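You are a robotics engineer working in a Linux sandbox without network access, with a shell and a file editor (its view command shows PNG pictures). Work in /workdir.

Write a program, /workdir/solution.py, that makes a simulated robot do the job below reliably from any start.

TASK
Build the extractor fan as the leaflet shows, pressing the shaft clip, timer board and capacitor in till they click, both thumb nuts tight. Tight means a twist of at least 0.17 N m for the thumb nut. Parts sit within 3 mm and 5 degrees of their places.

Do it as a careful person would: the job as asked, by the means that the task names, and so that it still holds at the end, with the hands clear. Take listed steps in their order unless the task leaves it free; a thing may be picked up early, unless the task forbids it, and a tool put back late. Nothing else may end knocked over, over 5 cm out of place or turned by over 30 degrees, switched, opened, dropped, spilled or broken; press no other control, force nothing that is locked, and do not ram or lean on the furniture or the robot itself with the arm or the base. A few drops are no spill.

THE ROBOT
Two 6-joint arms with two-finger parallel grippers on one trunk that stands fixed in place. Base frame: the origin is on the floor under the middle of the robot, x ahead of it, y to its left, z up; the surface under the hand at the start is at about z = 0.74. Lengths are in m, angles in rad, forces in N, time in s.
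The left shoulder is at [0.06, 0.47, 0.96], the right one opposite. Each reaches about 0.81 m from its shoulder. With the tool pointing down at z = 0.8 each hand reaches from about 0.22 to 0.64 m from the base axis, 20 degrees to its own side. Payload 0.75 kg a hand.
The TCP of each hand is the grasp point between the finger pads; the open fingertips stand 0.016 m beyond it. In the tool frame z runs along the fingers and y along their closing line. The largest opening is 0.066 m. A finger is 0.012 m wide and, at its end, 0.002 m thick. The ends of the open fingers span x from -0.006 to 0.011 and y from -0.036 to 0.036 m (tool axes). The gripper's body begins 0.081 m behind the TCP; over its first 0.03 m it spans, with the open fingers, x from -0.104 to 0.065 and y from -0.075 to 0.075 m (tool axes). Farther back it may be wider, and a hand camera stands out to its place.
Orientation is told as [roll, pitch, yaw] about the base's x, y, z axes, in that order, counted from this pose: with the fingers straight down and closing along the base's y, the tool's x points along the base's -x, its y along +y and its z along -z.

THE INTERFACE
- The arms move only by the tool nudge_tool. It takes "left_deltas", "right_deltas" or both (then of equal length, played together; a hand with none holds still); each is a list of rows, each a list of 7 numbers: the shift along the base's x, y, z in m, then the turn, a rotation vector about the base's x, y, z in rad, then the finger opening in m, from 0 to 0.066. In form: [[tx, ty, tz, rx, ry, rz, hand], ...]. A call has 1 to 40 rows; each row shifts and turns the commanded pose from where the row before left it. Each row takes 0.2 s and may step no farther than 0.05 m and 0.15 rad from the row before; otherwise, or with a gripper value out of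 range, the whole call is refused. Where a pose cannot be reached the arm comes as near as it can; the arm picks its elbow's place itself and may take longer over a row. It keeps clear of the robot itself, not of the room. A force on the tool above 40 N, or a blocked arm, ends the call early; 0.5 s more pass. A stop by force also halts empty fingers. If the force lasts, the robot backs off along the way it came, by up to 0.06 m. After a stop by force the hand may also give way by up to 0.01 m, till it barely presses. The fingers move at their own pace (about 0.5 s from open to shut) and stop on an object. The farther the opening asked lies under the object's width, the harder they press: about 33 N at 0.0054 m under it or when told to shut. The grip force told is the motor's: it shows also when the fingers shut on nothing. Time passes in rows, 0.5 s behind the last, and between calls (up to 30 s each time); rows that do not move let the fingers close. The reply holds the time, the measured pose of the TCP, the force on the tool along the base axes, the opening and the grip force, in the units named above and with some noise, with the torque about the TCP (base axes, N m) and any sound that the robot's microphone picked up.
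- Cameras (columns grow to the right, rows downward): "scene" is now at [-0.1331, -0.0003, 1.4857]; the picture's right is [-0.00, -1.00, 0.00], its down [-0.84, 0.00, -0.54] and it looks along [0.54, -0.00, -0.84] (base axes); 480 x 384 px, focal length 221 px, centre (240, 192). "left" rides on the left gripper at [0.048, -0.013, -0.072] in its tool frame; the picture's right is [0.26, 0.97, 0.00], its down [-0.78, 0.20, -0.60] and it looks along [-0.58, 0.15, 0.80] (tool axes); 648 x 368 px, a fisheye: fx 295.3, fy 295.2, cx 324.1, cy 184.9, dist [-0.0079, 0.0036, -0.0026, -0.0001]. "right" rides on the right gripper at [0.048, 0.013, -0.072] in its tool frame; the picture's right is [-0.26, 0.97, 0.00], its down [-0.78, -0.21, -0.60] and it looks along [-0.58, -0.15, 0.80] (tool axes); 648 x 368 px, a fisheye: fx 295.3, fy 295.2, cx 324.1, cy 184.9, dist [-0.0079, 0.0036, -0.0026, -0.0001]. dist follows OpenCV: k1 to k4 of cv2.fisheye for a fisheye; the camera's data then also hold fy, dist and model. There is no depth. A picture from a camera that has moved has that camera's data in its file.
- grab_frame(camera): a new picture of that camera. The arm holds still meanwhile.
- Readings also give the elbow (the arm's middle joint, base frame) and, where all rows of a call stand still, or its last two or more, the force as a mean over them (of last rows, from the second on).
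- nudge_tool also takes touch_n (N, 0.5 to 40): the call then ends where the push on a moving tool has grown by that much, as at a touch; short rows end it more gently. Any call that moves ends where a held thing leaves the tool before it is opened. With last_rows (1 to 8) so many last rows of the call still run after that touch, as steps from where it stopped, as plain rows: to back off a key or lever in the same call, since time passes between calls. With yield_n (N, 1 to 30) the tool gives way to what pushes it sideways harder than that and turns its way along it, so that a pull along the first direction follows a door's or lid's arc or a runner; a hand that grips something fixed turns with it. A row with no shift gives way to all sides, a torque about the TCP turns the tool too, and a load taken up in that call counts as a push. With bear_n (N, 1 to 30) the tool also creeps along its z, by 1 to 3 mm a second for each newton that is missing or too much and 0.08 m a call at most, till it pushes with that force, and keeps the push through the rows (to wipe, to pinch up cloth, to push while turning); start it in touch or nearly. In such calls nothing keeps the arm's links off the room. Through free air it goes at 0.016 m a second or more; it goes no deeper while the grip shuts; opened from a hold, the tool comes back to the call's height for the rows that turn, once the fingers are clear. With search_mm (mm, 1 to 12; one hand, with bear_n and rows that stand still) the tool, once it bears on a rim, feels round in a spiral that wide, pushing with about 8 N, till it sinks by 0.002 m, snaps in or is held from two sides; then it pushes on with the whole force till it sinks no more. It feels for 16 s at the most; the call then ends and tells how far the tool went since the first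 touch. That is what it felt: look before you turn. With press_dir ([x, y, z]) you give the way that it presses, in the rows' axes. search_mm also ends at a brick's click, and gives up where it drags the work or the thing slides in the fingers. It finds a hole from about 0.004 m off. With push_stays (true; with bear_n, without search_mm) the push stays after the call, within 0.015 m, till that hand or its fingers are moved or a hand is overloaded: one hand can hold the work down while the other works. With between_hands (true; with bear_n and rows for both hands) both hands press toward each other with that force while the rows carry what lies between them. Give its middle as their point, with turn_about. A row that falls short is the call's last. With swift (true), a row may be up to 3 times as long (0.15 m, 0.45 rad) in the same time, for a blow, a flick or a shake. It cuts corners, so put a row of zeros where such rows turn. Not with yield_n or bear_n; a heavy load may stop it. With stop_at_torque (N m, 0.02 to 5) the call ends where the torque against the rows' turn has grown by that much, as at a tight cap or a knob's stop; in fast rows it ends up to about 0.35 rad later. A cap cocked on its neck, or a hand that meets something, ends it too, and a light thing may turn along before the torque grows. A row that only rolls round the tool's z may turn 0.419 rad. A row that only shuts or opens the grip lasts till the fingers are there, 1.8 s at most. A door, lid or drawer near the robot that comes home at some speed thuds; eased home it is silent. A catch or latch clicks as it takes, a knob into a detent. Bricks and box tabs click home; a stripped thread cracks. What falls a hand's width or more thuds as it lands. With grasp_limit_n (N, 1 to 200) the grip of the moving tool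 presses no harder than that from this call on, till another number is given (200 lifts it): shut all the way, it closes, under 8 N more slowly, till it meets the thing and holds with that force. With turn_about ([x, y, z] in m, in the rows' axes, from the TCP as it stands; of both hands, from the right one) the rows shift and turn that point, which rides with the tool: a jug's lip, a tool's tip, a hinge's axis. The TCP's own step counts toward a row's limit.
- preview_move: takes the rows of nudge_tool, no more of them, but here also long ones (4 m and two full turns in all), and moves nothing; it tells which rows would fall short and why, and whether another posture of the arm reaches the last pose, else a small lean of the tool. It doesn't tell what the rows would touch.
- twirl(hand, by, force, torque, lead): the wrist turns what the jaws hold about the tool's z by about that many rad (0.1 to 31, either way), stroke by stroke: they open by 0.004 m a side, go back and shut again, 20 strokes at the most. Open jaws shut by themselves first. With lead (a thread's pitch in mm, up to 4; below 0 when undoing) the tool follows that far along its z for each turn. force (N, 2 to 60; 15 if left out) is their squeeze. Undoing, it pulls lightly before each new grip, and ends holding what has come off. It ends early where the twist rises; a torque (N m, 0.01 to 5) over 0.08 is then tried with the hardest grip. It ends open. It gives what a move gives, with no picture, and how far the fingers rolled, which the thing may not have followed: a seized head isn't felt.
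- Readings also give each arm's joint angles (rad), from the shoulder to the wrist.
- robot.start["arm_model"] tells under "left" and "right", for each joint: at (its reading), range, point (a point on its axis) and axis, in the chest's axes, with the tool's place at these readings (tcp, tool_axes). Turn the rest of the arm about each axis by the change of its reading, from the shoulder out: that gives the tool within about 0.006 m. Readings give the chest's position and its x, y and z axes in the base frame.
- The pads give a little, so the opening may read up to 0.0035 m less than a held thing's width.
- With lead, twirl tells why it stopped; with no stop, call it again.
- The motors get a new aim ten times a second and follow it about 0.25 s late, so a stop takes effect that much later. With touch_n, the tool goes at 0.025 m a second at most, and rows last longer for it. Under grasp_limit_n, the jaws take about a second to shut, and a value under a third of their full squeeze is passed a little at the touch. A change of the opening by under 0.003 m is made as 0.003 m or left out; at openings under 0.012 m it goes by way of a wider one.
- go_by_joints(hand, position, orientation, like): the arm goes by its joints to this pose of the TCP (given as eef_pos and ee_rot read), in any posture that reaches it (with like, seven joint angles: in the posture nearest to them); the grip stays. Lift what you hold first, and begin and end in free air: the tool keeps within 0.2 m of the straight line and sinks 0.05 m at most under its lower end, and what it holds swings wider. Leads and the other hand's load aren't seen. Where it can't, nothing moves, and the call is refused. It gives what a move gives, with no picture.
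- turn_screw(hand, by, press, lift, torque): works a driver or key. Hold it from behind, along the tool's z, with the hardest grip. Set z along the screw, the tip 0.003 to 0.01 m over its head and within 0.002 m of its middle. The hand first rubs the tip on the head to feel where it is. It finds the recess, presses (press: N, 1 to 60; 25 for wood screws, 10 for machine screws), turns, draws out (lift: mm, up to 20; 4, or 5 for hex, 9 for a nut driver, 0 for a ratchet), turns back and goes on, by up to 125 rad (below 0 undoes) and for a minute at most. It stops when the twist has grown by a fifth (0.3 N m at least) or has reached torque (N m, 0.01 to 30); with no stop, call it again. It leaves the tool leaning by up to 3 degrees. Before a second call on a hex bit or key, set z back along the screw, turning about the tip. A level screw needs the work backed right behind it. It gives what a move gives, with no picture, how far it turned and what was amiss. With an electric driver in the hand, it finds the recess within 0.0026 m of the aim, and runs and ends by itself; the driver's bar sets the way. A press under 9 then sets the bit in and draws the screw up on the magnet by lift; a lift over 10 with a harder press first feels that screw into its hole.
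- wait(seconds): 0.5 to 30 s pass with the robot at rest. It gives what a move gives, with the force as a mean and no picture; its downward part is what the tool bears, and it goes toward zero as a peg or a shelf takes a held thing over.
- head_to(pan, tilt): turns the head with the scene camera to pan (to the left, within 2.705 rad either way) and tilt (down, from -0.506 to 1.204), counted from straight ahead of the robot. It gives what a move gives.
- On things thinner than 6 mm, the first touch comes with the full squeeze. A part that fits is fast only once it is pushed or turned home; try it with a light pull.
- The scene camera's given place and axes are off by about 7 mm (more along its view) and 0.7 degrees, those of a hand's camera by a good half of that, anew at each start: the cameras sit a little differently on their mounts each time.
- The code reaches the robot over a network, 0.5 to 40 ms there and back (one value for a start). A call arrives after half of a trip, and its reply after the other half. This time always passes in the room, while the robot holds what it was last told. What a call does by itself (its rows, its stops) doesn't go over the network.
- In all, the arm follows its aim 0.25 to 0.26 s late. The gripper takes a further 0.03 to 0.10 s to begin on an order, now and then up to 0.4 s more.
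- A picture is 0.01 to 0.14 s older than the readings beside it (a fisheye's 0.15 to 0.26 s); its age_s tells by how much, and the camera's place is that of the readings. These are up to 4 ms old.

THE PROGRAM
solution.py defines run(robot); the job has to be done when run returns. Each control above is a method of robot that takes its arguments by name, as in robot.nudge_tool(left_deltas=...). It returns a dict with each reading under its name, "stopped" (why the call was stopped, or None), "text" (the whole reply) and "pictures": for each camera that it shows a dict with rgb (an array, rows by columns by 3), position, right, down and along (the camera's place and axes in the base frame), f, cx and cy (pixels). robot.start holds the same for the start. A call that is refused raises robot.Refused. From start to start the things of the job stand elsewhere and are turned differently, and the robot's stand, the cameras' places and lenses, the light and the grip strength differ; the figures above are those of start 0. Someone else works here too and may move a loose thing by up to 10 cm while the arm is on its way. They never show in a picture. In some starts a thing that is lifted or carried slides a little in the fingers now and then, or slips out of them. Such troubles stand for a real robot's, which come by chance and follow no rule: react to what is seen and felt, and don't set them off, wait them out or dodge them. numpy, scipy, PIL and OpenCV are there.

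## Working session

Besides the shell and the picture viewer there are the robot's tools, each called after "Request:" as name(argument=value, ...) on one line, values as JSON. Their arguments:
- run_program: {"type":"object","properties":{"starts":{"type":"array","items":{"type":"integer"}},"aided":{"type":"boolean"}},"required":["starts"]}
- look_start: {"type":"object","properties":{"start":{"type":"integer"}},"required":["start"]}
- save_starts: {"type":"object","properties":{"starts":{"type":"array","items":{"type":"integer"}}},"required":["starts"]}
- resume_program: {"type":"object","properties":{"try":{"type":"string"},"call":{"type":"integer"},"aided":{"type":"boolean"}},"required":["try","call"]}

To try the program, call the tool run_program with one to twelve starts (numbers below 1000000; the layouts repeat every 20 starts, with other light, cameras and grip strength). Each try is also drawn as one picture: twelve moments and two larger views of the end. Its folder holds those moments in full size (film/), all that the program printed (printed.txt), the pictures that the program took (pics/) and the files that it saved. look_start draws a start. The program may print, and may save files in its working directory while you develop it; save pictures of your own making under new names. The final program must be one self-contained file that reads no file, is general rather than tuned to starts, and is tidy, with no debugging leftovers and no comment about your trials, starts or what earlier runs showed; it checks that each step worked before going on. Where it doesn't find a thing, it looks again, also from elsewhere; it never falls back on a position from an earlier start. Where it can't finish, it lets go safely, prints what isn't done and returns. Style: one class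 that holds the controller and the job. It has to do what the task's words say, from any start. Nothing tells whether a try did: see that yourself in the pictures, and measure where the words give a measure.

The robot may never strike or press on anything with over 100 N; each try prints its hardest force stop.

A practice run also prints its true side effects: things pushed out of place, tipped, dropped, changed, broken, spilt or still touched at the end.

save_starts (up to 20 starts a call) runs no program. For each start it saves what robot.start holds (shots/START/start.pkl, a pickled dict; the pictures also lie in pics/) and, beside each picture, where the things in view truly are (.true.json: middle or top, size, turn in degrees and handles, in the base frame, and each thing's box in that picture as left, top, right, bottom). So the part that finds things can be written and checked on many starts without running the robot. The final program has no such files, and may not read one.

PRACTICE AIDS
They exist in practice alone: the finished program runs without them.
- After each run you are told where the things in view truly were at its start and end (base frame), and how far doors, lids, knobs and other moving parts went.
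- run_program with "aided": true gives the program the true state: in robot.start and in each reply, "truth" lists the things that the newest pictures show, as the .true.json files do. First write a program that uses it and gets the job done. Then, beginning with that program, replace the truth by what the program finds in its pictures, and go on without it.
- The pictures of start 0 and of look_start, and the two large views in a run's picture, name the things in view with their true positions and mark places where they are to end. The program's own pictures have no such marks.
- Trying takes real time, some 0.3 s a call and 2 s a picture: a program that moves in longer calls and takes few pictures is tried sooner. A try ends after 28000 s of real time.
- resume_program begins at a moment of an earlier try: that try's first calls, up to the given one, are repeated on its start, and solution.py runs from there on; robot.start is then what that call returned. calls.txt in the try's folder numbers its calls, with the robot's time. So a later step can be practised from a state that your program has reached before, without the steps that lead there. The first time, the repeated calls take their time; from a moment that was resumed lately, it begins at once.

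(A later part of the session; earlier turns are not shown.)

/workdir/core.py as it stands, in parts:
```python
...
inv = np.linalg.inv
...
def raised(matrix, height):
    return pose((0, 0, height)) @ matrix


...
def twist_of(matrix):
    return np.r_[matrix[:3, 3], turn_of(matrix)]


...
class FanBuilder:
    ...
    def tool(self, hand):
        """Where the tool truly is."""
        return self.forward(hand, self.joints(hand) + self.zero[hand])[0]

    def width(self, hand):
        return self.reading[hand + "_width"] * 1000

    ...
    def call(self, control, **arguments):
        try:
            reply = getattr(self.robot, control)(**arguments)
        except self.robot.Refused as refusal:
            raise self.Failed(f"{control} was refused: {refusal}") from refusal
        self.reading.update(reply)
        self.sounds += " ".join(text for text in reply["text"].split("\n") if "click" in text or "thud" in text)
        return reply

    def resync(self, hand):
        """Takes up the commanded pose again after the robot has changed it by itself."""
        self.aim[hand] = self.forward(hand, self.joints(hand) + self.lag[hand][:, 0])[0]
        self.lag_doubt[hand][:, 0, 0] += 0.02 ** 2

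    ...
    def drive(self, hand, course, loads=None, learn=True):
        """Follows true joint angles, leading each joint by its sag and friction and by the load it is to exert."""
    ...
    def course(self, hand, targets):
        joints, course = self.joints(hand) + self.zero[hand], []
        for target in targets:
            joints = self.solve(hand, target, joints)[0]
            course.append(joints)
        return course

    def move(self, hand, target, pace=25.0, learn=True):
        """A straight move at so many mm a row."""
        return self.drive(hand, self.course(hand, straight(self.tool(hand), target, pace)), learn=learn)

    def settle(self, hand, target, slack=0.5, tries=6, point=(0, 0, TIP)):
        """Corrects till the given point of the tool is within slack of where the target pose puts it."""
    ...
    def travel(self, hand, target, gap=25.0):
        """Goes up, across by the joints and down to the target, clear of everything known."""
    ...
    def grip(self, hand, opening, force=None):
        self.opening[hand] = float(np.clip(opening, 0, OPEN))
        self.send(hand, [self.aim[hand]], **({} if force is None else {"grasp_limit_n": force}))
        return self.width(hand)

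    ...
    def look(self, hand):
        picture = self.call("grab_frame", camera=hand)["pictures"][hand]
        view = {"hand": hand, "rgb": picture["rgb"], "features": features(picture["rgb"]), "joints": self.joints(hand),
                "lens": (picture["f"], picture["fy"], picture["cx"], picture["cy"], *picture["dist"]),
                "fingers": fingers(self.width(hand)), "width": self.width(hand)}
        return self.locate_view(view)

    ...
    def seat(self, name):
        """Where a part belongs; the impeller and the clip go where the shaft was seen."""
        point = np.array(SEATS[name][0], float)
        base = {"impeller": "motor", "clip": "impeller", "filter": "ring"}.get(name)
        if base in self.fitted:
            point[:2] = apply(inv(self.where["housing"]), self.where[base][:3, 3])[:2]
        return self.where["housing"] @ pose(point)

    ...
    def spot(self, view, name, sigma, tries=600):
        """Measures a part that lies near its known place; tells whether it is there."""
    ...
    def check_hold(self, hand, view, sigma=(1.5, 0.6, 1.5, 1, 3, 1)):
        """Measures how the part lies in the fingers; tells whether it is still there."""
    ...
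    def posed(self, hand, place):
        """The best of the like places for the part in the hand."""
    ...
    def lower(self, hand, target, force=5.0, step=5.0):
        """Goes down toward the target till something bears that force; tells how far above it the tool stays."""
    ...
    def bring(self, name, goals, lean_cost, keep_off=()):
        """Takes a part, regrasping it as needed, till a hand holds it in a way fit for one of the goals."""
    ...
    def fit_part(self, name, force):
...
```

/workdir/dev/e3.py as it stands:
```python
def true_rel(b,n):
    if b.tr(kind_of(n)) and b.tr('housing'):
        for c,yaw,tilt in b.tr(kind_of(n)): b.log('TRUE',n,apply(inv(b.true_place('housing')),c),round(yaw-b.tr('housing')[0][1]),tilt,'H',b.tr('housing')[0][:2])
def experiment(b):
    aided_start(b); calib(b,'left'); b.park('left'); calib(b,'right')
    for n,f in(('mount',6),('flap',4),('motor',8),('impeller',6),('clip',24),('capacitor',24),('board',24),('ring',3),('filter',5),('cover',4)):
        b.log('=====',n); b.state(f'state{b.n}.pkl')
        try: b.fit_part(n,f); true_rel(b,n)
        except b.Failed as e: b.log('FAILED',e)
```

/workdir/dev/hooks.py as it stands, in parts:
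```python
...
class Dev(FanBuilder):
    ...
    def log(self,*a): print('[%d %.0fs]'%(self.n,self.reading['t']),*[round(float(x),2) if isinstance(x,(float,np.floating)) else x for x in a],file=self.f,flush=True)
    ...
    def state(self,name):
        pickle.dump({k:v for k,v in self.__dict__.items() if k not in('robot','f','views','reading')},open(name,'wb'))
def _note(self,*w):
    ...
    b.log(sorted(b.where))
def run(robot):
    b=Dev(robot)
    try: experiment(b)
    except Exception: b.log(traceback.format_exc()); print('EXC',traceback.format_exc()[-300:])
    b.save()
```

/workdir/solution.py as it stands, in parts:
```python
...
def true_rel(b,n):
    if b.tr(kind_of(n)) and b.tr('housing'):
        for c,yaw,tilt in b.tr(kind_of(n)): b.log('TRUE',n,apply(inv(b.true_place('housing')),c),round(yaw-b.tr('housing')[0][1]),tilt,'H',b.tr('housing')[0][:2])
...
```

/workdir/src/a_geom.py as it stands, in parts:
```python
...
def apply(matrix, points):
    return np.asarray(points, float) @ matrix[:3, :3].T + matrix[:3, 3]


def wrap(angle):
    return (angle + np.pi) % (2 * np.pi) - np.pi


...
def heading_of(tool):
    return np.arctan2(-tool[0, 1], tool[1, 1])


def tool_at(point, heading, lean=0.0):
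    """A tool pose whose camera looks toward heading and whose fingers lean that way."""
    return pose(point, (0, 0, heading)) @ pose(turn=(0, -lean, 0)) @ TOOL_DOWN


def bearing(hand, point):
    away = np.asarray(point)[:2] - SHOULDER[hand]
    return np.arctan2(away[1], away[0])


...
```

```bash
cd /workdir && sed -n '215,$p' runs/010_start12/out.txt | grep -v ' lower \| bear ' | cut -c1-200 | head -60; echo ------; grep -v ' lower \| bear ' runs/010_start16/out.txt | cut -c1-190 | head -150
```

```text
[456 681s] spot housing [ 0.45 -1.02  0.22] [-0.07 -0.03 -0.16] found 147 match 0.89
[469 698s] inserted filter -0.4
[473 702s] pressed filter -0.4 
[474 702s] hold filter [-0.08  0.03 -0.14] [-0.28  0.57  0.06] found 91 match 0.69
[478 707s] spot housing [-0.11  0.12 -0.15] [ 0.01  0.   -0.05] found 199 match 0.93
[478 707s] spot filter [0.27 0.22 0.15] [ 0.12 -0.37  0.  ] found 119 match 0.83
[478 707s] seated filter [-21.37  -0.17  53.01] 0.03
[478 707s] TRUE filter [-21.51   0.4   60.  ] -122 0 H (array([376.,  70., 782.]), 101.0)
[478 707s] ===== cover
[478 707s] route cover right 4.5 0.4 [388.11  69.55 786.04] True
[480 713s] spot cover [-3.05 -3.59  0.38] [-0.22  0.13 -0.23] found 240 match 0.78
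[482 714s] spot cover [ 0.33 -0.6  -0.2 ] [-0.06 -0.04 -0.04] found 227 match 0.77
[489 721s] grip cover 34.6 32.8 [ 1.2   0.78 -0.42 -0.    0.   -0.  ]
[491 724s] hold cover [-0.04  0.93 -0.18] [ 0.07 -0.33 -0.1 ] found 183 match 0.71
[493 729s] hold cover [ 0.05  0.05 -0.14] [0.07 0.08 0.01] found 190 match 0.74
[493 729s] spot housing [0. 0. 0.] [0. 0. 0.] found 0 match 0.00
[501 737s] hold cover [-0.01 -0.   -0.02] [-0.01  0.05 -0.01] found 190 match 0.74
[501 737s] spot housing [0. 0. 0.] [0. 0. 0.] found 0 match 0.00
[514 754s] inserted cover -0.03
[518 759s] pressed cover -0.01 
[519 759s] hold cover [ 0.01  0.05 -0.02] [-0.    0.12 -0.12] found 185 match 0.78
[523 764s] spot housing [0. 0. 0.] [0. 0. 0.] found 0 match 0.00
[523 764s] spot cover [ 0.24  0.08 -0.32] [-0.08  0.29  0.2 ] found 229 match 0.78
[523 764s] seated cover [-0.36 -0.27 46.08] 0.27
[523 764s] TRUE cover [-0.14  0.32 66.  ] -180 0 H (array([376.,  70., 782.]), 101.0)
[523 764s] cpu 37.06
------
[12 30s] ['board', 'capacitor', 'clip', 'cover', 'filter', 'flap', 'holder', 'housing', 'impeller', 'motor', 'mount', 'nut 1', 'nut 2', 'ring']
[28 74s] left [  0.41   2.27  -2.72 -47.43   6.53  42.08] [ 0.63 -2.14  3.71] [-2.65 -0.95 -1.2 ] [369.57 139.49] [2.25 0.95 1.39 1.48 2.79 0.87 1.39 2.03]
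[41 110s] right [  2.08   1.54  -0.6  -17.42  23.3   65.  ] [ 1.39  4.68 -2.77] [ 1.06 -2.46 -1.53] [361.91 132.32] [2.26 1.09 1.69 1.74 2.66 0.64 1.44 2.01 4.9  2.5  2.56 1.9  2.5  3.12]
[41 110s] ===== mount
[41 110s] route mount left 3.78 0.0 [361.1  110.34 743.  ] True
[44 122s] spot mount [-4.72 -0.26 -0.43] [-0.    0.02 -0.01] found 70 match 0.56
[48 126s] spot mount [-0.36  0.2   0.1 ] [ 0.02 -0.02 -0.  ] found 54 match 0.52
[55 133s] grip mount 4.6 14.1 [-0.46  1.17  1.82  0.    0.   -0.  ]
[57 136s] hold mount [0.11 1.36 0.26] [-0.94  0.15  0.05] found 53 match 0.58
[59 144s] hold mount [ 0.11  0.19 -0.36] [-0.28 -0.25  0.02] found 59 match 0.66
[59 144s] spot housing [-0.1   0.26  0.13] [ 0.02 -0.08  0.01] found 195 match 0.84
[63 148s] hold mount [ 0.15  0.13 -0.52] [-0.13  0.41  0.03] found 45 match 0.50
[63 148s] spot housing [-0.27 -0.    0.03] [-0.07 -0.02  0.07] found 112 match 0.83
[75 164s] inserted mount 2.51
[79 168s] pressed mount 1.3 
[80 168s] hold mount [ 0.11  0.41 -2.49] [-0.    0.21  0.06] found 33 match 0.38
[84 173s] spot housing [ 0.15 -1.25 -0.  ] [-0.02 -0.11  0.02] found 146 match 0.76
[84 173s] spot mount [ 0.69 -0.09  0.11] [0.63 0.03 0.01] found 52 match 0.38
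[84 173s] seated mount [-23.14  -0.97   6.89] 0.57
[84 173s] TRUE mount [-22.6  -0.3  14. ] -122 4 H (array([354., 132., 782.]), 88.0)
[84 173s] ===== flap
[84 173s] FAILED there is no way to carry the flap
[84 173s] ===== motor
[84 173s] route motor left 1.92 0.0 [361.07 109.31 743.22] True
[86 181s] spot motor [-0.97 -1.08 -0.47] [-0.03  0.   -0.  ] found 86 match 0.81
[90 185s] spot motor [-0.12 -0.03 -0.35] [-0.03  0.04 -0.  ] found 75 match 0.74
[97 192s] grip motor 4.9 23.0 [-0.56  0.06 -0.88 -0.   -0.   -0.  ]
[99 195s] hold motor [ 0.44  0.2  -0.56] [-0.    0.34  0.01] found 33 match 0.76
[101 199s] hold motor [ 0.27 -0.06 -0.03] [ 0.03 -0.17 -0.  ] found 26 match 0.60
[101 199s] spot housing [ 0.02 -0.27 -0.02] [ 0.2  -0.02 -0.01] found 184 match 0.80
[109 207s] hold motor [-0.03  0.08 -0.15] [ 0.04 -0.23  0.  ] found 25 match 0.57
[109 207s] spot housing [ 0.02  0.2  -0.22] [-0.11  0.09  0.06] found 152 match 0.82
[124 227s] inserted motor 0.59
[129 233s] pressed motor 0.49 
[130 233s] hold motor [-0.14 -0.51 -0.13] [-1.01 -0.23 -0.05] found 23 match 0.78
[134 238s] spot housing [-1.    1.02  0.27] [ 0.04 -0.04 -0.12] found 222 match 0.81
[134 238s] spot motor [ 0.44 -1.01  0.47] [-0.53  0.26 -0.01] found 66 match 0.75
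[134 238s] seated motor [-22.01   0.02   4.1 ] 0.76
[134 238s] TRUE motor [-22.6  -0.3  27. ] -203 0 H (array([353., 134., 782.]), 88.0)
[134 238s] ===== impeller
[134 238s] route impeller left 2.24 0.0 [359.97 110.31 765.2 ] True
[136 243s] spot impeller [-0.19 -0.64  0.3 ] [-0.04 -0.   -0.04] found 212 match 0.90
[140 247s] spot impeller [ 0.06 -0.13 -0.11] [-0.06 -0.06 -0.  ] found 167 match 0.90
[145 252s] grip impeller 15.1 23.0 [-0.72 -0.12  0.45  0.   -0.   -0.  ]
[147 255s] hold impeller [-0.64 -0.07  0.16] [ 0.17 -0.14 -0.  ] found 126 match 0.82
[149 259s] hold impeller [-0.1  -0.01  0.15] [-0.18 -0.26 -0.  ] found 116 match 0.74
[149 259s] spot housing [ 0.16  0.14 -0.1 ] [ 0.03  0.05 -0.08] found 171 match 0.86
[157 268s] hold impeller [ 0.03  0.   -0.05] [ 0.05 -0.02 -0.  ] found 114 match 0.73
[157 268s] spot housing [0.05 0.   0.1 ] [0.03 0.02 0.07] found 160 match 0.89
[171 289s] inserted impeller 0.97
[175 293s] pressed impeller 0.99 
[176 293s] hold impeller [ 0.    0.02 -0.21] [ 0.15 -0.31 -0.  ] found 99 match 0.71
[180 298s] spot housing [-0.18  0.19 -0.11] [-0.09 -0.09 -0.04] found 219 match 0.87
[180 298s] spot impeller [ 0.07 -0.15 -0.15] [ 0.11  0.18 -0.  ] found 192 match 0.88
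[180 298s] seated impeller [-22.82  -0.68  26.13] 0.45
[180 298s] TRUE impeller [-22.6  -0.3  36. ] -135 0 H (array([353., 134., 782.]), 88.0)
[180 298s] ===== clip
[180 298s] route clip left 2.22 0.0 [360.6  109.78 781.1 ] True
[182 304s] spot clip [0. 0. 0.] [0. 0. 0.] found 0 match 0.00
[182 304s] FAILED the clip is not where it was
[182 304s] ===== capacitor
[182 304s] route capacitor left 10.16 0.0 [420.  273.  752.5] False
[184 310s] spot capacitor [-3.72 -2.39  0.3 ] [-0.02 -0.1  -0.82] found 113 match 0.75
[188 313s] spot capacitor [-0.08 -0.05  0.18] [-0.03 -0.13 -0.12] found 115 match 0.77
[195 321s] grip capacitor 23.8 22.9 [-1.86 -0.56 -1.46  0.   -0.   -0.  ]
[197 323s] hold capacitor [-0.06 -0.57  0.21] [ 0.07 -0.15 -0.15] found 78 match 0.70
[199 329s] hold capacitor [ 0.02 -0.01 -0.06] [ 0.   -0.01  0.  ] found 77 match 0.69
[205 339s] route capacitor left 7.81 0.79 [420. 300. 740.] False
[207 344s] spot capacitor [-0.18 -1.49 -0.18] [-0.14 -0.    0.29] found 99 match 0.82
[209 346s] spot capacitor [-0.19 -0.72 -0.47] [-0.02 -0.    0.13] found 114 match 0.76
[215 352s] grip capacitor 23.5 22.8 [-0.07 -0.13 -0.1   0.    0.    0.  ]
[217 354s] hold capacitor [-1.28  0.03  0.31] [0.06 0.21 0.06] found 66 match 0.56
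[219 361s] hold capacitor [ 0.54 -0.05 -0.61] [-0.25 -0.06 -0.25] found 83 match 0.70
[224 369s] route capacitor left 2.73 0.0 [337.15 193.55 743.07] True
[226 372s] spot capacitor [-0.21 -0.75 -1.23] [-0.11 -0.15 -0.  ] found 109 match 0.72
[230 376s] spot capacitor [ 0.38 -0.37 -0.22] [-0.14 -0.1  -0.  ] found 115 match 0.77
[237 384s] grip capacitor 23.5 23.1 [-0.44 -0.08 -0.88 -0.    0.   -0.  ]
[239 386s] hold capacitor [-0.    0.21  0.16] [0.17 0.24 0.  ] found 86 match 0.70
[241 390s] hold capacitor [-0.03  0.03 -0.08] [0.01 0.16 0.  ] found 82 match 0.67
[241 390s] spot housing [ 0.36 -0.61 -0.13] [-0.09  0.05 -0.09] found 231 match 0.83
[246 395s] hold capacitor [ 0.16 -0.07 -0.21] [-0.02 -0.03 -0.  ] found 79 match 0.65
[246 395s] spot housing [-0.06  0.27  0.22] [-0.03 -0.1   0.  ] found 169 match 0.82
[259 412s] inserted capacitor -0.33
[266 421s] pressed capacitor -1.62 
[267 421s] hold capacitor [ 0.07 -0.03 -1.03] [ 0.57  0.91 -0.  ] found 61 match 0.50
[271 427s] spot housing [ 0.02 -0.73  0.12] [0.1  0.1  0.12] found 218 match 0.76
[271 427s] spot capacitor [-0.25  0.74 -0.27] [-0.01 -0.26 -0.  ] found 90 match 0.60
[271 427s] seated capacitor [60.78 26.52  2.43] 0.43
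[271 427s] TRUE capacitor [60.51 26.62 31.  ] -160 180 H (array([353., 133., 782.]), 88.0)
[271 427s] ===== board
[271 427s] FAILED there is no way to carry the board
[271 427s] ===== ring
[271 427s] route ring left 1.99 0.0 [360.26 109.54 791.02] True
[273 431s] spot ring [-1.68 -2.1   0.32] [-0.09 -0.04  0.01] found 115 match 0.90
[277 435s] spot ring [0.16 0.08 0.31] [-0.02 -0.05  0.  ] found 114 match 0.93
[283 442s] grip ring 49.6 18.0 [-0.42  0.61  0.2  -0.    0.    0.  ]
[285 444s] hold ring [0.18 0.55 0.22] [-0.14  0.08  0.01] found 101 match 0.90
[287 448s] hold ring [-0.02  0.    0.01] [ 0.02  0.04 -0.  ] found 95 match 0.85
[287 448s] spot housing [-0.33  0.33 -0.32] [ 0.04 -0.06  0.08] found 133 match 0.93
[295 457s] hold ring [-0.04  0.03  0.1 ] [ 0.09 -0.09  0.  ] found 91 match 0.80
[295 457s] spot housing [-0.1   0.21  0.19] [-0.02  0.02 -0.02] found 157 match 0.91
[309 474s] inserted ring -0.45
[313 478s] pressed ring -0.66 
[314 478s] hold ring [-0.01  0.04  0.03] [0.11 0.17 0.  ] found 79 match 0.86
[318 483s] spot housing [ 0.25 -0.19  0.09] [-0.01 -0.03 -0.07] found 220 match 0.92
[318 483s] spot ring [-0.13  0.19  0.12] [ 0.08  0.13 -0.  ] found 88 match 0.92
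[318 483s] seated ring [-22.05  -0.1   50.11] 0.12
[318 483s] TRUE ring [-21.6   -0.26  57.  ] -150 0 H (array([353., 133., 782.]), 88.0)
[318 483s] ===== filter
[318 483s] route filter right 5.07 0.0 [330. -30. 740.] False
[321 493s] spot filter [-4.17 -1.02  0.2 ] [-0.   -0.09  0.  ] found 111 match 0.77
[325 496s] spot filter [ 0.2   0.03 -0.18] [ 0.   -0.07  0.  ] found 111 match 0.77
[332 504s] grip filter 56.5 18.5 [-1.14  0.61  0.72 -0.   -0.01  0.  ]
[334 506s] hold filter [-0.27  1.12 -0.03] [-0.05 -0.33  0.06] found 107 match 0.80
[336 511s] hold filter [ 0.07  0.05 -0.12] [-0.08  0.26  0.  ] found 95 match 0.70
[341 518s] route filter left 2.74 0.0 [360.14 109.84 793.3 ] True
[344 529s] spot filter [ 3.29 -0.57  0.5 ] [-0.01 -0.01  0.  ] found 104 match 0.72
[348 533s] spot filter [ 0.09  0.13 -0.  ] [-0.   -0.04  0.  ] found 100 match 0.69
[352 538s] grip filter 57.1 18.1 [ 0.08 -0.06  0.33 -0.    0.    0.  ]
[354 540s] hold filter [-0.52 -0.04  0.06] [-0.01  0.39  0.  ] found 90 match 0.66
[356 544s] hold filter [ 0.02  0.01 -0.  ] [ 0.06  0.06 -0.  ] found 85 match 0.62
[356 544s] spot housing [-1.9   1.36 -0.56] [0.26 0.24 0.09] found 179 match 0.91
[364 552s] hold filter [-0.   -0.01 -0.01] [-0.   -0.01  0.  ] found 90 match 0.66
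[364 552s] spot housing [ 1.86 -1.45  0.37] [-0.2  -0.12  0.03] found 201 match 0.88
[376 567s] inserted filter 0.01
[380 572s] pressed filter -0.19 
[381 572s] hold filter [ 0.03 -0.   -0.15] [ 0.29  0.33 -0.  ] found 89 match 0.65
[385 576s] spot housing [-0.09  0.03  0.15] [ 0.   -0.11 -0.06] found 226 match 0.92
[385 576s] spot filter [-0.05 -0.17  0.17] [-0.11 -0.24  0.  ] found 124 match 0.86
[385 576s] seated filter [-22.19   0.09  53.22] 0.17
[385 576s] TRUE filter [-22.6  -0.3  60. ] -45 0 H (array([353., 133., 782.]), 88.0)
[385 576s] ===== cover
[385 576s] route cover right 7.27 0.6 [360.76 131.82 786.27] True
[388 587s] spot cover [-4.55 -1.49 -0.03] [ 0.12  0.19 -0.17] found 262 match 0.79
[392 590s] spot cover [-0.33 -0.18 -0.24] [ 0.   -0.04  0.06] found 259 match 0.80
[399 598s] grip cover 34.5 23.0 [ 0.4  -0.97  0.82  0.01  0.    0.  ]
[401 600s] hold cover [-0.45 -0.32 -0.05] [ 0.3  -0.19  0.06] found 221 match 0.76
[403 605s] hold cover [ 0.01 -0.    0.08] [-0.05  0.03 -0.05] found 225 match 0.77
[403 605s] spot housing [0. 0. 0.] [0. 0. 0.] found 0 match 0.00
[411 614s] hold cover [-0.04 -0.05  0.01] [-0.04 -0.02 -0.01] found 229 match 0.79
[411 614s] spot housing [0. 0. 0.] [0. 0. 0.] found 0 match 0.00
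[433 644s] inserted cover -0.2
[437 648s] pressed cover -0.04 
[438 648s] hold cover [-0.03 -0.03 -0.04] [-0.22 -0.33 -0.12] found 213 match 0.80
[442 653s] spot housing [0. 0. 0.] [0. 0. 0.] found 0 match 0.00
[442 653s] spot cover [-0.06 -0.02 -1.27] [-0.31  0.58  0.17] found 233 match 0.81
[442 653s] seated cover [ 0.27  0.08 46.02] 0.16
[442 653s] TRUE cover [ 0.42 -0.49 67.  ] 0 0 H (array([353., 133., 782.]), 88.0)
[442 653s] cpu 35.35
```

View /workdir/runs/010_start12/film.png

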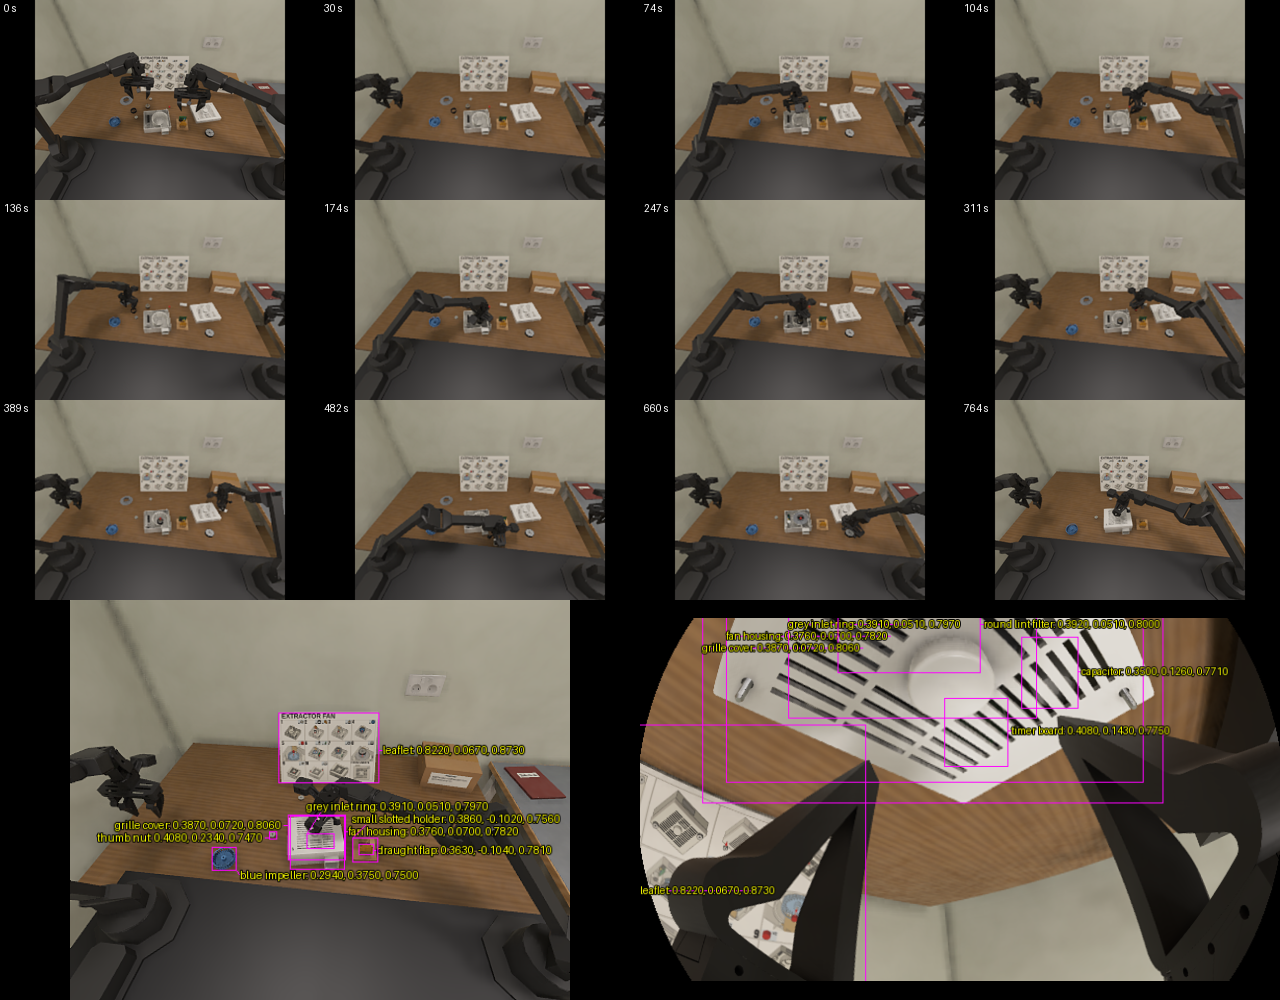

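```bash
cd /workdir && cat dv.py truth.py show.py; ls runs; head -30 runs/010_start12/calls.txt | cut -c1-200
```

```text
"dev helpers for offline work"
import pickle,sys,json,glob,cv2,numpy as np
from core import *
import core
np.set_printoptions(precision=2,suppress=True,linewidth=200)
class FakeRobot:
    def __init__(s,start): s.start=pickle.load(open(f'shots/{start%20}/start.pkl','rb'))
def load(run):
    d=pickle.load(open(f'runs/{run}/views.pkl','rb'))
    b=FanBuilder(FakeRobot(int(run.split('start')[1])))
    b.chain=d['chain']; b.mount=d['mount']; b.zero=d['zero']; b.mount_error=d['merr']
    for v in d['views']:
        v['rgb']=cv2.imdecode(v['jpg'],1); v['fingers']=fingers(v['width'])
    return b,d['views']
def feat(v):
    if 'features' not in v: v['features']=features(v['rgb'])
    return v
def overlay(v,items,scale=2,crop=None,blockers=()):
    im=cv2.resize(v['rgb'][...,::-1],None,fx=scale,fy=scale,interpolation=cv2.INTER_CUBIC)
    allp=[]
    for k,(shape,place) in enumerate(items):
        e=visible_edges(v,shape,place,blockers)
        p=project(v['lens'],apply(inv(v['camera']),e[:,:3])); allp.append(p)
        for u in (p+0.5)*scale-0.5: cv2.circle(im,(int(u[0]*16),int(u[1]*16)),12,[(0,0,255),(0,255,0),(255,0,255)][k%3],-1,cv2.LINE_AA,4)
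    if crop is not None:
        c=np.vstack(allp).mean(0)*scale if crop is not None and len(np.vstack(allp)) else np.array([324,184])*scale
        im=cv2.getRectSubPix(im,(crop[0],crop[1]),(float(c[0]),float(c[1])))
    return im[::-1,::-1]
def montage(ims,cols,name='pics/m.png'):
    h=max(i.shape[0] for i in ims); w=max(i.shape[1] for i in ims)
    rows=(len(ims)+cols-1)//cols; M=np.zeros((rows*h,cols*w,3),np.uint8)
    for k,i in enumerate(ims): M[k//cols*h:k//cols*h+i.shape[0],k%cols*w:k%cols*w+i.shape[1]]=i
    cv2.imwrite(name,M)
def ortho(v,T,z,xr,yr,s=4,grid=10):
    xs=np.arange(xr[0],xr[1],1/s); ys=np.arange(yr[1],yr[0],-1/s); X,Y=np.meshgrid(xs,ys)
    P=apply(inv(v['camera'])@T,np.dstack([X,Y,np.full_like(X,z)]).reshape(-1,3)); u=project(v['lens'],P).reshape(X.shape+(2,)).astype(np.float32)
    im=cv2.remap(v['rgb'][...,::-1].copy(),u,None,cv2.INTER_CUBIC)
    if grid:
        for x in range(int(np.ceil(xr[0]/grid))*grid,int(xr[1]),grid):
            for y in range(int(np.ceil(yr[0]/grid))*grid,int(yr[1]),grid): cv2.circle(im,(int((x-xr[0])*s),int((yr[1]-y)*s)),3 if x==0 or y==0 else 1,(0,0,255),-1)
    return im
def show(run,ns,scale=0.9,cols=2,crop=None,name='pics/m.png'):
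    b,V=load(run); ims=[]
    for v in V:
        if v['n'] in ns:
            im=np.ascontiguousarray(overlay(v,[(SHAPES[kind_of(n)],T) for n,T in v.get('fits',[])],scale,crop if v.get('fits') else None) if v.get('fits') or not crop else cv2.getRectSubPix(overlay(v,[],scale),crop,(324*scale,184*scale)))
            cv2.putText(im,str(v['n']),(3,15),0,.55,(0,255,255),2); ims.append(im)
    montage(ims,cols,name)
if __name__=='__main__':
    a=sys.argv; show(a[1],eval(a[2]),*map(eval,a[3:]))
import json,glob
def truth(s):
    out=[]
    for c in ['scene','left','right']:
        for t in json.load(open(f'shots/{s}/pics/000_{c}.true.json'))['things']:
            if not any(o['name']==t['name'] and o['centre']==t['centre'] for o in out): out.append(t)
    return out
if __name__=='__main__':
    T={s:truth(s) for s in range(20)}
    names=sorted({t['name'] for s in T for t in T[s]})
    for n in names:
        print(n)
        for s in T:
            print('  ',s,[ (t['centre'],t['size'],t['yaw'],t['tilt']) for t in T[s] if t['name']==n])
import sys,cv2,numpy as np
# usage: show.py out scale cols rot files...
out,sc,cols,rot=sys.argv[1],float(sys.argv[2]),int(sys.argv[3]),int(sys.argv[4])
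ims=[]
for f in sys.argv[5:]:
    crop=None
    if ':' in f: f,c=f.split(':'); crop=[int(x) for x in c.split(',')]
    im=cv2.imread(f)
    if crop: im=im[crop[1]:crop[3],crop[0]:crop[2]]
    if rot: im=im[::-1,::-1]
    im=cv2.resize(np.ascontiguousarray(im),None,fx=sc,fy=sc,interpolation=cv2.INTER_CUBIC if sc>1 else cv2.INTER_AREA)
    cv2.putText(im,f.split('/')[-1][:-4],(3,12),0,0.45,(0,255,255),1)
    ims.append(im)
h=max(i.shape[0] for i in ims);w=max(i.shape[1] for i in ims)
ims=[cv2.copyMakeBorder(i,0,h-i.shape[0],0,w-i.shape[1],0) for i in ims]
while len(ims)%cols: ims.append(ims[0]*0)
cv2.imwrite(out,np.vstack([np.hstack(ims[i:i+cols]) for i in range(0,len(ims),cols)]))
002_start1
003_start18
004_start19
005_start12
005_start16
005_start17
006_start16
007_start1
007_start12
007_start16
007_start19
008_start12
008_start16
008_start19
009_start16
010_start12
010_start16
1 4.2 s nudge_tool
2 8.7 s nudge_tool
3 13.2 s nudge_tool
4 13.2 s grab_frame
5 16.8 s nudge_tool
6 16.8 s grab_frame
7 19.4 s nudge_tool
8 23.9 s nudge_tool
9 23.9 s grab_frame
10 27.5 s nudge_tool
11 27.5 s grab_frame
12 30.1 s nudge_tool
13 34.4 s nudge_tool
14 34.4 s grab_frame
15 38.0 s nudge_tool
16 38.0 s grab_frame
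17 43.3 s nudge_tool
18 43.3 s grab_frame
19 46.9 s nudge_tool
20 46.9 s grab_frame
21 50.9 s nudge_tool
22 51.0 s grab_frame
23 57.4 s nudge_tool
24 57.5 s grab_frame
25 65.1 s nudge_tool
26 65.1 s grab_frame
27 73.8 s nudge_tool
28 73.8 s grab_frame
29 82.1 s nudge_tool
30 87.4 s nudge_tool
```

```bash
cd /workdir && cat > build.py <<'EOF'
"""python3 build.py [dev/eX.py [runs/RUN/stateN.pkl]]"""
import sys,glob,re,base64,zlib
src=''.join(open(f).read() for f in sorted(glob.glob('src/*.py'))).replace('#INIT\n','')
open('core.py','w').write(src)
if len(sys.argv)>1:
    src=src+open('dev/hooks.py').read()+open(sys.argv[1]).read()
    src+='\nSTATE=%r\n'%(base64.b64encode(zlib.compress(open(sys.argv[2],'rb').read())) if len(sys.argv)>2 else None)
open('solution.py','w').write(src); compile(src,'solution.py','exec')
EOF
python3 - <<'EOF'
import re
s=open('/workdir/dev/hooks.py').read()
s=s.replace('''def run(robot):
    b=Dev(robot)
''','''def run(robot):
    if STATE:
        import base64,zlib
        b=Dev.__new__(Dev); d=pickle.loads(zlib.decompress(base64.b64decode(STATE)))
        b.__dict__.update(d); b.robot=robot; b.f=open('out.txt','w'); b.views=[]; b.reading={**d.get('reading',{}),**robot.start}; b.t0=time.process_time()
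        if 'left_eef_pos' not in b.reading: b.reading.update(robot.wait(seconds=0.5)); b.n+=1
    else: b=Dev(robot)
''')
s=s.replace("if k not in('robot','f','views','reading')},","if k not in('robot','f','views','reading')}|{'reading':{a:b for a,b in self.reading.items() if a not in('pictures','truth')}},")
open('/workdir/dev/hooks.py','w').write(s)
s=open('/workdir/src/d_robot.py').read()
s=s.replace('''if "click" in text or "thud" in text)''','''if text.startswith("heard"))''')
open('/workdir/src/d_robot.py','w').write(s)
EOF
cat > dev/e4.py <<'EOF'
def experiment(b):
    b.fit_part('cover',4); b.state(f'state{b.n}.pkl')
    b.log({n:b.where[n][:3,3] for n in b.where})
    n='nut 1'
    hand,_=b.bring(n,lambda:[b.seat(n)],100.0)
    turn=inv(b.seat(n))@b.posed(hand,b.seat(n))
    def target(h=0.): return raised(b.seat(n)@turn@inv(b.held[hand][1]),h)
    b.travel(hand,target(30))
    for k in range(2):
        v=b.look(hand); b.check_hold(hand,v); b.spot(v,'cover',(2,2,1,.3,.3,1))
        b.log('hold',twist_of(b.held[hand][1]),'cover in housing',twist_of(inv(b.where['housing'])@b.where['cover']))
        b.settle(hand,target(15),0.4,5)
    b.look(hand)
    gap=b.lower(hand,target(0),4,2); b.log('gap',gap); b.look(hand); true_rel(b,n)
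    b.state(f'state{b.n}.pkl')
    for k in range(5):
        r=b.call('twirl',hand=hand,by=12,force=15,torque=0.28,lead=1.0); b.resync(hand); b.opening[hand]=b.width(hand)
        b.log(r['text']); b.look(hand); true_rel(b,n); b.log('tool',twist_of(inv(target())@b.tool(hand)))
        if r['stopped']: break
EOF
python3 build.py dev/e4.py runs/010_start12/state478.pkl; ls runs/010_start12/*.pkl
```

```text
runs/010_start12/state149.pkl
runs/010_start12/state151.pkl
runs/010_start12/state223.pkl
runs/010_start12/state341.pkl
runs/010_start12/state386.pkl
runs/010_start12/state431.pkl
runs/010_start12/state45.pkl
runs/010_start12/state478.pkl
runs/010_start12/state92.pkl
runs/010_start12/views.pkl
```

Request:
resume_program(try="010_start12", call=478, aided=true)

```text
start 12: the program ran to its end; ended at 821 s after 88 calls; force stops 0; side effects: wf nut0 is still touched; picture: runs/011_start12/film.png
truly, at the start (base frame, m): fan housing middle [0.374, 0.075, 0.782], turned 102.0 degrees; draught flap middle [0.365, -0.104, 0.781], turned -87.0 degrees; rubber motor mount middle [0.471, 0.27, 0.748], turned -172.0 degrees; fan motor middle [0.522, 0.168, 0.763], turned -161.0 degrees; blue impeller middle [0.355, 0.378, 0.75], turned 155.0 degrees; grey inlet ring middle [0.578, 0.362, 0.747], turned -7.0 degrees; round lint filter middle [0.338, -0.283, 0.747], turned -129.0 degrees; grille cover middle [0.51, -0.273, 0.76], turned -75.0 degrees; red shaft clip middle [0.543, -0.004, 0.746], turned -178.0 degrees; timer board middle [0.406, -0.102, 0.779], turned -177.0 degrees; capacitor middle [0.571, -0.113, 0.752], turned 86.0 degrees; thumb nut middle [0.408, 0.234, 0.747], turned -38.0 degrees; thumb nut middle [0.609, 0.159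, 0.747], turned 51.0 degrees; small slotted holder middle [0.388, -0.103, 0.756], turned -87.0 degrees
truly, at the end (base frame, m): fan housing middle [0.376, 0.071, 0.782], turned 101.0 degrees; draught flap middle [0.363, -0.104, 0.781], turned -87.0 degrees; blue impeller middle [0.294, 0.375, 0.75], turned 154.0 degrees; grey inlet ring middle [0.391, 0.051, 0.797], turned -50.0 degrees; round lint filter middle [0.391, 0.052, 0.8], turned -21.0 degrees; grille cover middle [0.387, 0.073, 0.806], turned -79.0 degrees; capacitor middle [0.35, 0.126, 0.771], turned 76.0 degrees; thumb nut middle [0.314, 0.135, 0.824], turned -50.0 degrees; small slotted holder middle [0.386, -0.102, 0.756], turned -87.0 degrees
EXC run
    try: experiment(b)
         ~~~~~~~~~~^^^
  File "solution.py", line 1182, in experiment
    gap=b.lower(hand,target(0),4,2); b.log('gap',gap); b.look(hand); true_rel(b,n)
                                                                     ^^^^^^^^
NameError: name 'true_rel' is not defined
```

```bash
cd /workdir && python3 - <<'EOF'
s=open('dev/e3.py').read()
i=s.index('def experiment')
open('dev/hooks.py','a').write(s[:i])
open('dev/e3.py','w').write(s[i:])
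EOF
tail -32 runs/011_start12/out.txt | cut -c1-200; ls runs/011_start12; tail -3 runs/011_start12/calls.txt
```

```text
[533 779s] spot housing [0. 0. 0.] [0. 0. 0.] found 0 match 0.00
[533 779s] spot cover [-0.13 -0.19 -0.11] [-0.32  0.4   0.28] found 228 match 0.79
[533 779s] seated cover [ 0.5  -0.43 45.88] 0.42
[533 779s] {'housing': array([388.17,  69.56, 740.04]), 'flap': array([ 365., -104.,  750.]), 'impeller': array([355., 378., 740.]), 'nut 1': array([408., 234., 740.]), 'nut 2': array([609., 159., 740
[533 779s] route nut 1 left 1.73 0.0 [315.83 132.84 812.45] True
[536 788s] spot nut 1 [ 2.61 -2.61  0.9 ] [-0.02 -0.03  0.  ] found 54 match 0.90
[538 790s] spot nut 1 [0.03 0.11 0.35] [-0.01 -0.    0.  ] found 53 match 0.88
[545 797s] grip nut 1 21.7 32.8 [ 1.47 -0.5   0.98  0.01  0.01 -0.  ]
[547 799s] hold nut 1 [ 0.25 -0.23  0.49] [-0.    0.74  0.04] found 37 match 0.80
[549 803s] hold nut 1 [-0.03  0.   -0.09] [-0.04  0.21 -0.  ] found 15 match 0.33
[549 803s] spot cover [-0.51  0.73  0.8 ] [ 0.15  0.07 -0.11] found 113 match 0.75
[549 803s] hold [-1.21  0.37 18.47  0.   -3.13  0.01] cover in housing [ 1.36 -0.04 46.68 -0.    0.01 -3.14]
[553 807s] hold nut 1 [ 0.04 -0.04 -0.34] [-0.04 -0.52  0.01] found 16 match 0.36
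[553 807s] spot cover [0.06 0.12 0.34] [ 0.13  0.03 -0.08] found 108 match 0.78
[553 807s] hold [-1.26  0.33 18.09  0.   -3.14  0.01] cover in housing [ 1.53 -0.11 47.03  0.   -0.01  3.14]
[560 814s] lower [-0.65 -0.67 12.6 ] [-0.01, -0.47, 0.59]
[561 816s] lower [-0.64 -0.27 10.7 ] [-0.17, -0.4, 0.68]
[562 817s] lower [-0.04  0.32  8.49] [0.27, -0.17, 0.64]
[563 818s] lower [-0.04  0.01  6.79] [0.41, -0.2, 0.46]
[564 820s] lower [-0.04  0.31  4.89] [-0.01, -0.2, 1.72]
[565 821s] lower [0.06 0.31 4.89] [-1.11, 1.72, 5.72]
[565 821s] gap 4.89
[566 821s] Traceback (most recent call last):
  File "solution.py", line 1166, in run
    try: experiment(b)
         ~~~~~~~~~~^^^
  File "solution.py", line 1182, in experiment
    gap=b.lower(hand,target(0),4,2); b.log('gap',gap); b.look(hand); true_rel(b,n)
                                                                     ^^^^^^^^
NameError: name 'true_rel' is not defined

[566 821s] cpu 4.42
calls.txt
film
film.png
out.txt
pics
printed.txt
solution.py
state533.pkl
views.pkl
564 819.6 s nudge_tool
565 820.9 s nudge_tool
566 820.9 s grab_frame
```

```bash
cd /workdir && sed -i "/b.fit_part('cover'/d" dev/e4.py && python3 build.py dev/e4.py runs/011_start12/state533.pkl
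```

```text
(no output)
```

Request:
resume_program(try="011_start12", call=533, aided=true)

```text
start 12: the program ran to its end; ended at 1007 s after 44 calls; force stops 0; side effects: none; picture: runs/012_start12/film.png
truly, at the start (base frame, m): fan housing middle [0.374, 0.075, 0.782], turned 102.0 degrees; draught flap middle [0.365, -0.104, 0.781], turned -87.0 degrees; rubber motor mount middle [0.471, 0.27, 0.748], turned -172.0 degrees; fan motor middle [0.522, 0.168, 0.763], turned -161.0 degrees; blue impeller middle [0.355, 0.378, 0.75], turned 155.0 degrees; grey inlet ring middle [0.578, 0.362, 0.747], turned -7.0 degrees; round lint filter middle [0.338, -0.283, 0.747], turned -129.0 degrees; grille cover middle [0.51, -0.273, 0.76], turned -75.0 degrees; red shaft clip middle [0.543, -0.004, 0.746], turned -178.0 degrees; timer board middle [0.406, -0.102, 0.779], turned -177.0 degrees; capacitor middle [0.571, -0.113, 0.752], turned 86.0 degrees; thumb nut middle [0.408, 0.234, 0.747], turned -38.0 degrees; thumb nut middle [0.609, 0.159, 0.747], turned 51.0 degrees; small slotted holder middle [0.388, -0.103, 0.756], turned -87.0 degrees
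truly, at the end (base frame, m): fan housing middle [0.376, 0.042, 0.782], turned 87.0 degrees; draught flap middle [0.363, -0.104, 0.781], turned -87.0 degrees; blue impeller middle [0.294, 0.375, 0.75], turned 154.0 degrees; grey inlet ring middle [0.386, 0.02, 0.797], turned -64.0 degrees; grille cover middle [0.388, 0.042, 0.806], turned -93.0 degrees; thumb nut middle [0.609, 0.159, 0.747], turned 51.0 degrees; small slotted holder middle [0.386, -0.102, 0.756], turned -87.0 degrees
```

```bash
cd /workdir && sed -n '/gap/,$p' runs/012_start12/out.txt | grep -v '^right_\|^chest\|^head\|elbow' | cut -c1-330; python3 dv.py 012_start12 "range(560,580)" 0.66 3
```

```text
[568 824s] gap 4.99
[569 824s] TRUE nut 1 [74.65 60.15 84.  ] -151 0 H (array([376.,  71., 782.]), 101.0)
[570 863s]   !! twirl None ['fingers rolled: 12.008', 'strokes: 5']
[570 863s] t: 863.0
left_eef_pos: [0.3199, 0.1335, 0.8393]
left_ee_rot: [-0.007, 0.0, 2.838]
left_ft_force: [-0.5, 0.7, -0.5]
left_mean force: [-0.49, 0.68, -0.74]
left_torque: [-0.01, -0.04, 0.01]
left_width: 0.0353
left_finger_force: 0.0
left_joint angles: [0.915, 0.426, 0.0, 1.745, -0.007, 0.974, -2.527]
fingers rolled: 12.008
strokes: 5
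[571 863s] TRUE nut 1 [74.65 60.15 82.  ] -114 0 H (array([378.,  66., 782.]), 101.0)
[571 863s] tool [-2.93  0.13 -5.21  0.01  0.01  2.54]
[572 912s]   !! twirl None ['fingers rolled: 12.008', 'strokes: 5']
[572 912s] t: 911.8
left_eef_pos: [0.3189, 0.1377, 0.8318]
left_ee_rot: [-0.004, 0.002, -2.843]
left_ft_force: [-0.1, 0.8, 0.3]
left_mean force: [0.25, -0.1, -0.51]
left_torque: [0.0, -0.02, -0.01]
left_width: 0.0353
left_finger_force: 0.2
left_joint angles: [0.909, 0.429, 0.0, 1.77, -0.003, 0.944, -1.93]
fingers rolled: 12.008
strokes: 5
[573 912s] TRUE nut 1 [75.56 60.28 81.  ] -78 0 H (array([378.,  68., 782.]), 99.0)
[573 912s] tool [1.1  2.11 2.19 0.01 0.01 1.94]
[574 968s]   !! twirl None ['fingers rolled: 12.008', 'strokes: 5']
[574 968s] t: 967.9
left_eef_pos: [0.3216, 0.1444, 0.8289]
left_ee_rot: [-0.004, 0.004, -2.25]
left_ft_force: [-1.2, 1.4, 0.4]
left_mean force: [-1.34, 1.28, 0.11]
left_torque: [0.0, -0.04, 0.05]
left_width: 0.0551
left_finger_force: 0.0
left_joint angles: [0.895, 0.428, 0.0, 1.787, -0.003, 0.93, -1.353]
fingers rolled: 12.008
strokes: 5
[575 968s] TRUE nut 1 [74.44 59.79 79.  ] -42 0 H (array([376.,  71., 782.]), 97.0)
[575 968s] tool [4.51 8.58 5.03 0.   0.01 1.34]
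[576 1007s]   !! twirl the grip shut on nothing ['fingers rolled: 3.107', 'strokes: 2', 'stopped: the grip shut on nothing']
[576 1007s] t: 1007.1
left_eef_pos: [0.3228, 0.1408, 0.8297]
left_ee_rot: [0.002, 0.01, -1.375]
left_ft_force: [0.6, -0.4, 0.4]
left_mean force: [0.05, -0.07, 0.41]
left_torque: [0.02, -0.01, 0.02]
left_width: 0.0
left_finger_force: 25.6
left_joint angles: [0.901, 0.438, 0.0, 1.765, -0.009, 0.949, -0.471]
fingers rolled: 3.107
strokes: 2
stopped: the grip shut on nothing
[577 1007s] TRUE nut 1 [75.59 59.52 79.  ] -154 0 H (array([376.,  42., 782.]), 87.0)
[577 1007s] TRUE nut 1 [ 129.03 -215.06    7.  ] -36 0 H (array([376.,  42., 782.]), 87.0)
[577 1007s] tool [ 0.98  7.12  4.33 -0.    0.01  0.47]
[577 1007s] cpu 2.07
```

View /workdir/pics/m.png

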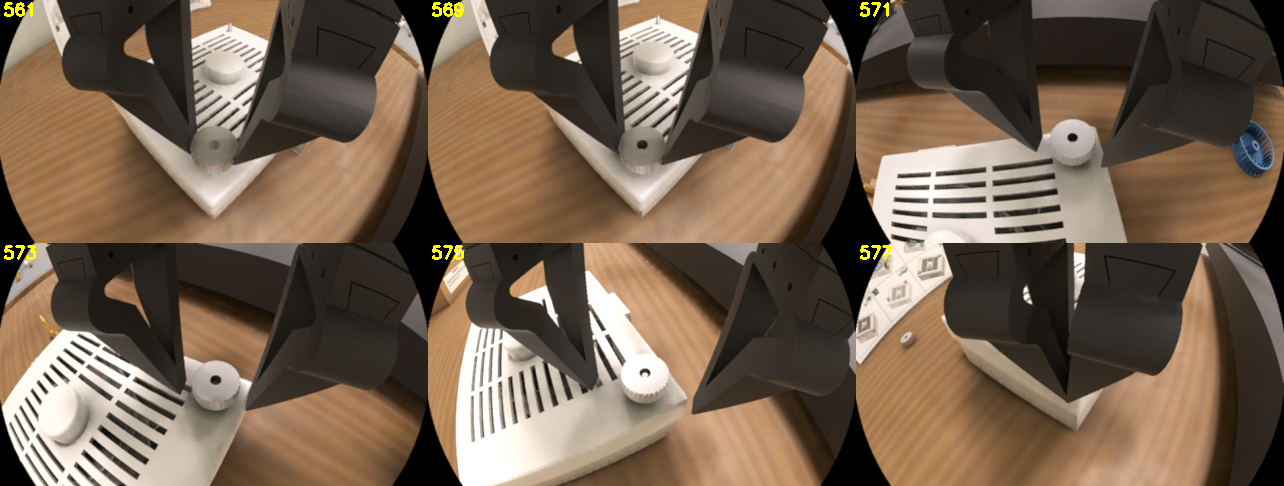

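```bash
cd /workdir && ls runs/012_start12/*.pkl
cat > dev/e5.py <<'EOF'
def experiment(b):
    hand,n='left','nut 1'
    b.log('range',b.chain[hand]['range'])
    hold=b.held[hand][1]; b.where[n]=b.tool(hand)@hold; b.held[hand]=None
    total=0
    def at(spin,dz=0):
        p=b.where[n][:3,3]; T=tool_at((p[0],p[1],p[2]+19+dz),bearing(hand,p)+spin); return T
    def tq(): return b.reading[hand+'_torque']
    for k in range(12):
        b.grip(hand,38)
        h0=wrap(heading_of(b.tool(hand))-bearing(hand,b.where[n][:3,3]))
        b.drive(hand,b.course(hand,[at(s) for s in np.linspace(h0,2.2,2+int(abs(2.2-h0)/0.14))]))
        v=b.look(hand); b.spot(v,n,(2,2,1,.3,.3,1)); true_rel(b,n)
        b.settle(hand,at(2.2),0.5,3)
        w=b.grip(hand,0,200); b.log('w',w,b.reading[hand+'_finger_force'],tq(),apply(inv(b.tool(hand)),b.where[n][:3,3]))
        b.state(f'state{b.n}.pkl')
        step=4.4 if total<30 else 0.2
        s=2.2
        while s>-2.19:
            ss=np.linspace(s,s-step,2+int(step/0.14))[1:]
            b.drive(hand,b.course(hand,[at(x,(x-2.2)*0.8/6.28) for x in ss]),learn=False); s-=step; total+=step
            b.log('turn',total,wrap(heading_of(b.tool(hand))-heading_of(at(s)))*1000,tq(),b.reading[hand+'_mean force'],b.tool(hand)[:3,3]-b.where[n][:3,3])
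            if abs(tq()[2])>0.45: break
            if step<1 and abs(tq()[2])>0.12: step=0.1
        if s>-2.19: break
    b.grip(hand,38); b.look(hand); true_rel(b,n)
    b.move(hand,raised(b.tool(hand),40)); b.look(hand); true_rel(b,n)
EOF
python3 build.py dev/e5.py runs/012_start12/state569.pkl
```

```text
runs/012_start12/state569.pkl
runs/012_start12/views.pkl
```

Request:
resume_program(try="012_start12", call=569, aided=true)

```text
start 12: the program ran to its end; ended at 1203 s after 227 calls; force stops 0; side effects: none; picture: runs/013_start12/film.png
truly, at the start (base frame, m): fan housing middle [0.374, 0.075, 0.782], turned 102.0 degrees; draught flap middle [0.365, -0.104, 0.781], turned -87.0 degrees; rubber motor mount middle [0.471, 0.27, 0.748], turned -172.0 degrees; fan motor middle [0.522, 0.168, 0.763], turned -161.0 degrees; blue impeller middle [0.355, 0.378, 0.75], turned 155.0 degrees; grey inlet ring middle [0.578, 0.362, 0.747], turned -7.0 degrees; round lint filter middle [0.338, -0.283, 0.747], turned -129.0 degrees; grille cover middle [0.51, -0.273, 0.76], turned -75.0 degrees; red shaft clip middle [0.543, -0.004, 0.746], turned -178.0 degrees; timer board middle [0.406, -0.102, 0.779], turned -177.0 degrees; capacitor middle [0.571, -0.113, 0.752], turned 86.0 degrees; thumb nut middle [0.408, 0.234, 0.747], turned -38.0 degrees; thumb nut middle [0.609, 0.159, 0.747], turned 51.0 degrees; small slotted holder middle [0.388, -0.103, 0.756], turned -87.0 degrees
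truly, at the end (base frame, m): fan housing middle [0.302, 0.079, 0.782], turned 45.0 degrees; draught flap middle [0.363, -0.115, 0.781], turned -85.0 degrees; blue impeller middle [0.294, 0.375, 0.75], turned 154.0 degrees; grey inlet ring middle [0.294, 0.055, 0.797], turned -106.0 degrees; round lint filter middle [0.294, 0.054, 0.8], turned -77.0 degrees; grille cover middle [0.31, 0.071, 0.806], turned -135.0 degrees; timer board middle [0.381, 0.094, 0.775], turned 46.0 degrees; capacitor middle [0.335, 0.132, 0.771], turned 17.0 degrees; thumb nut middle [0.321, 0.167, 0.819], turned 175.0 degrees; small slotted holder middle [0.385, -0.114, 0.756], turned -85.0 degrees
```

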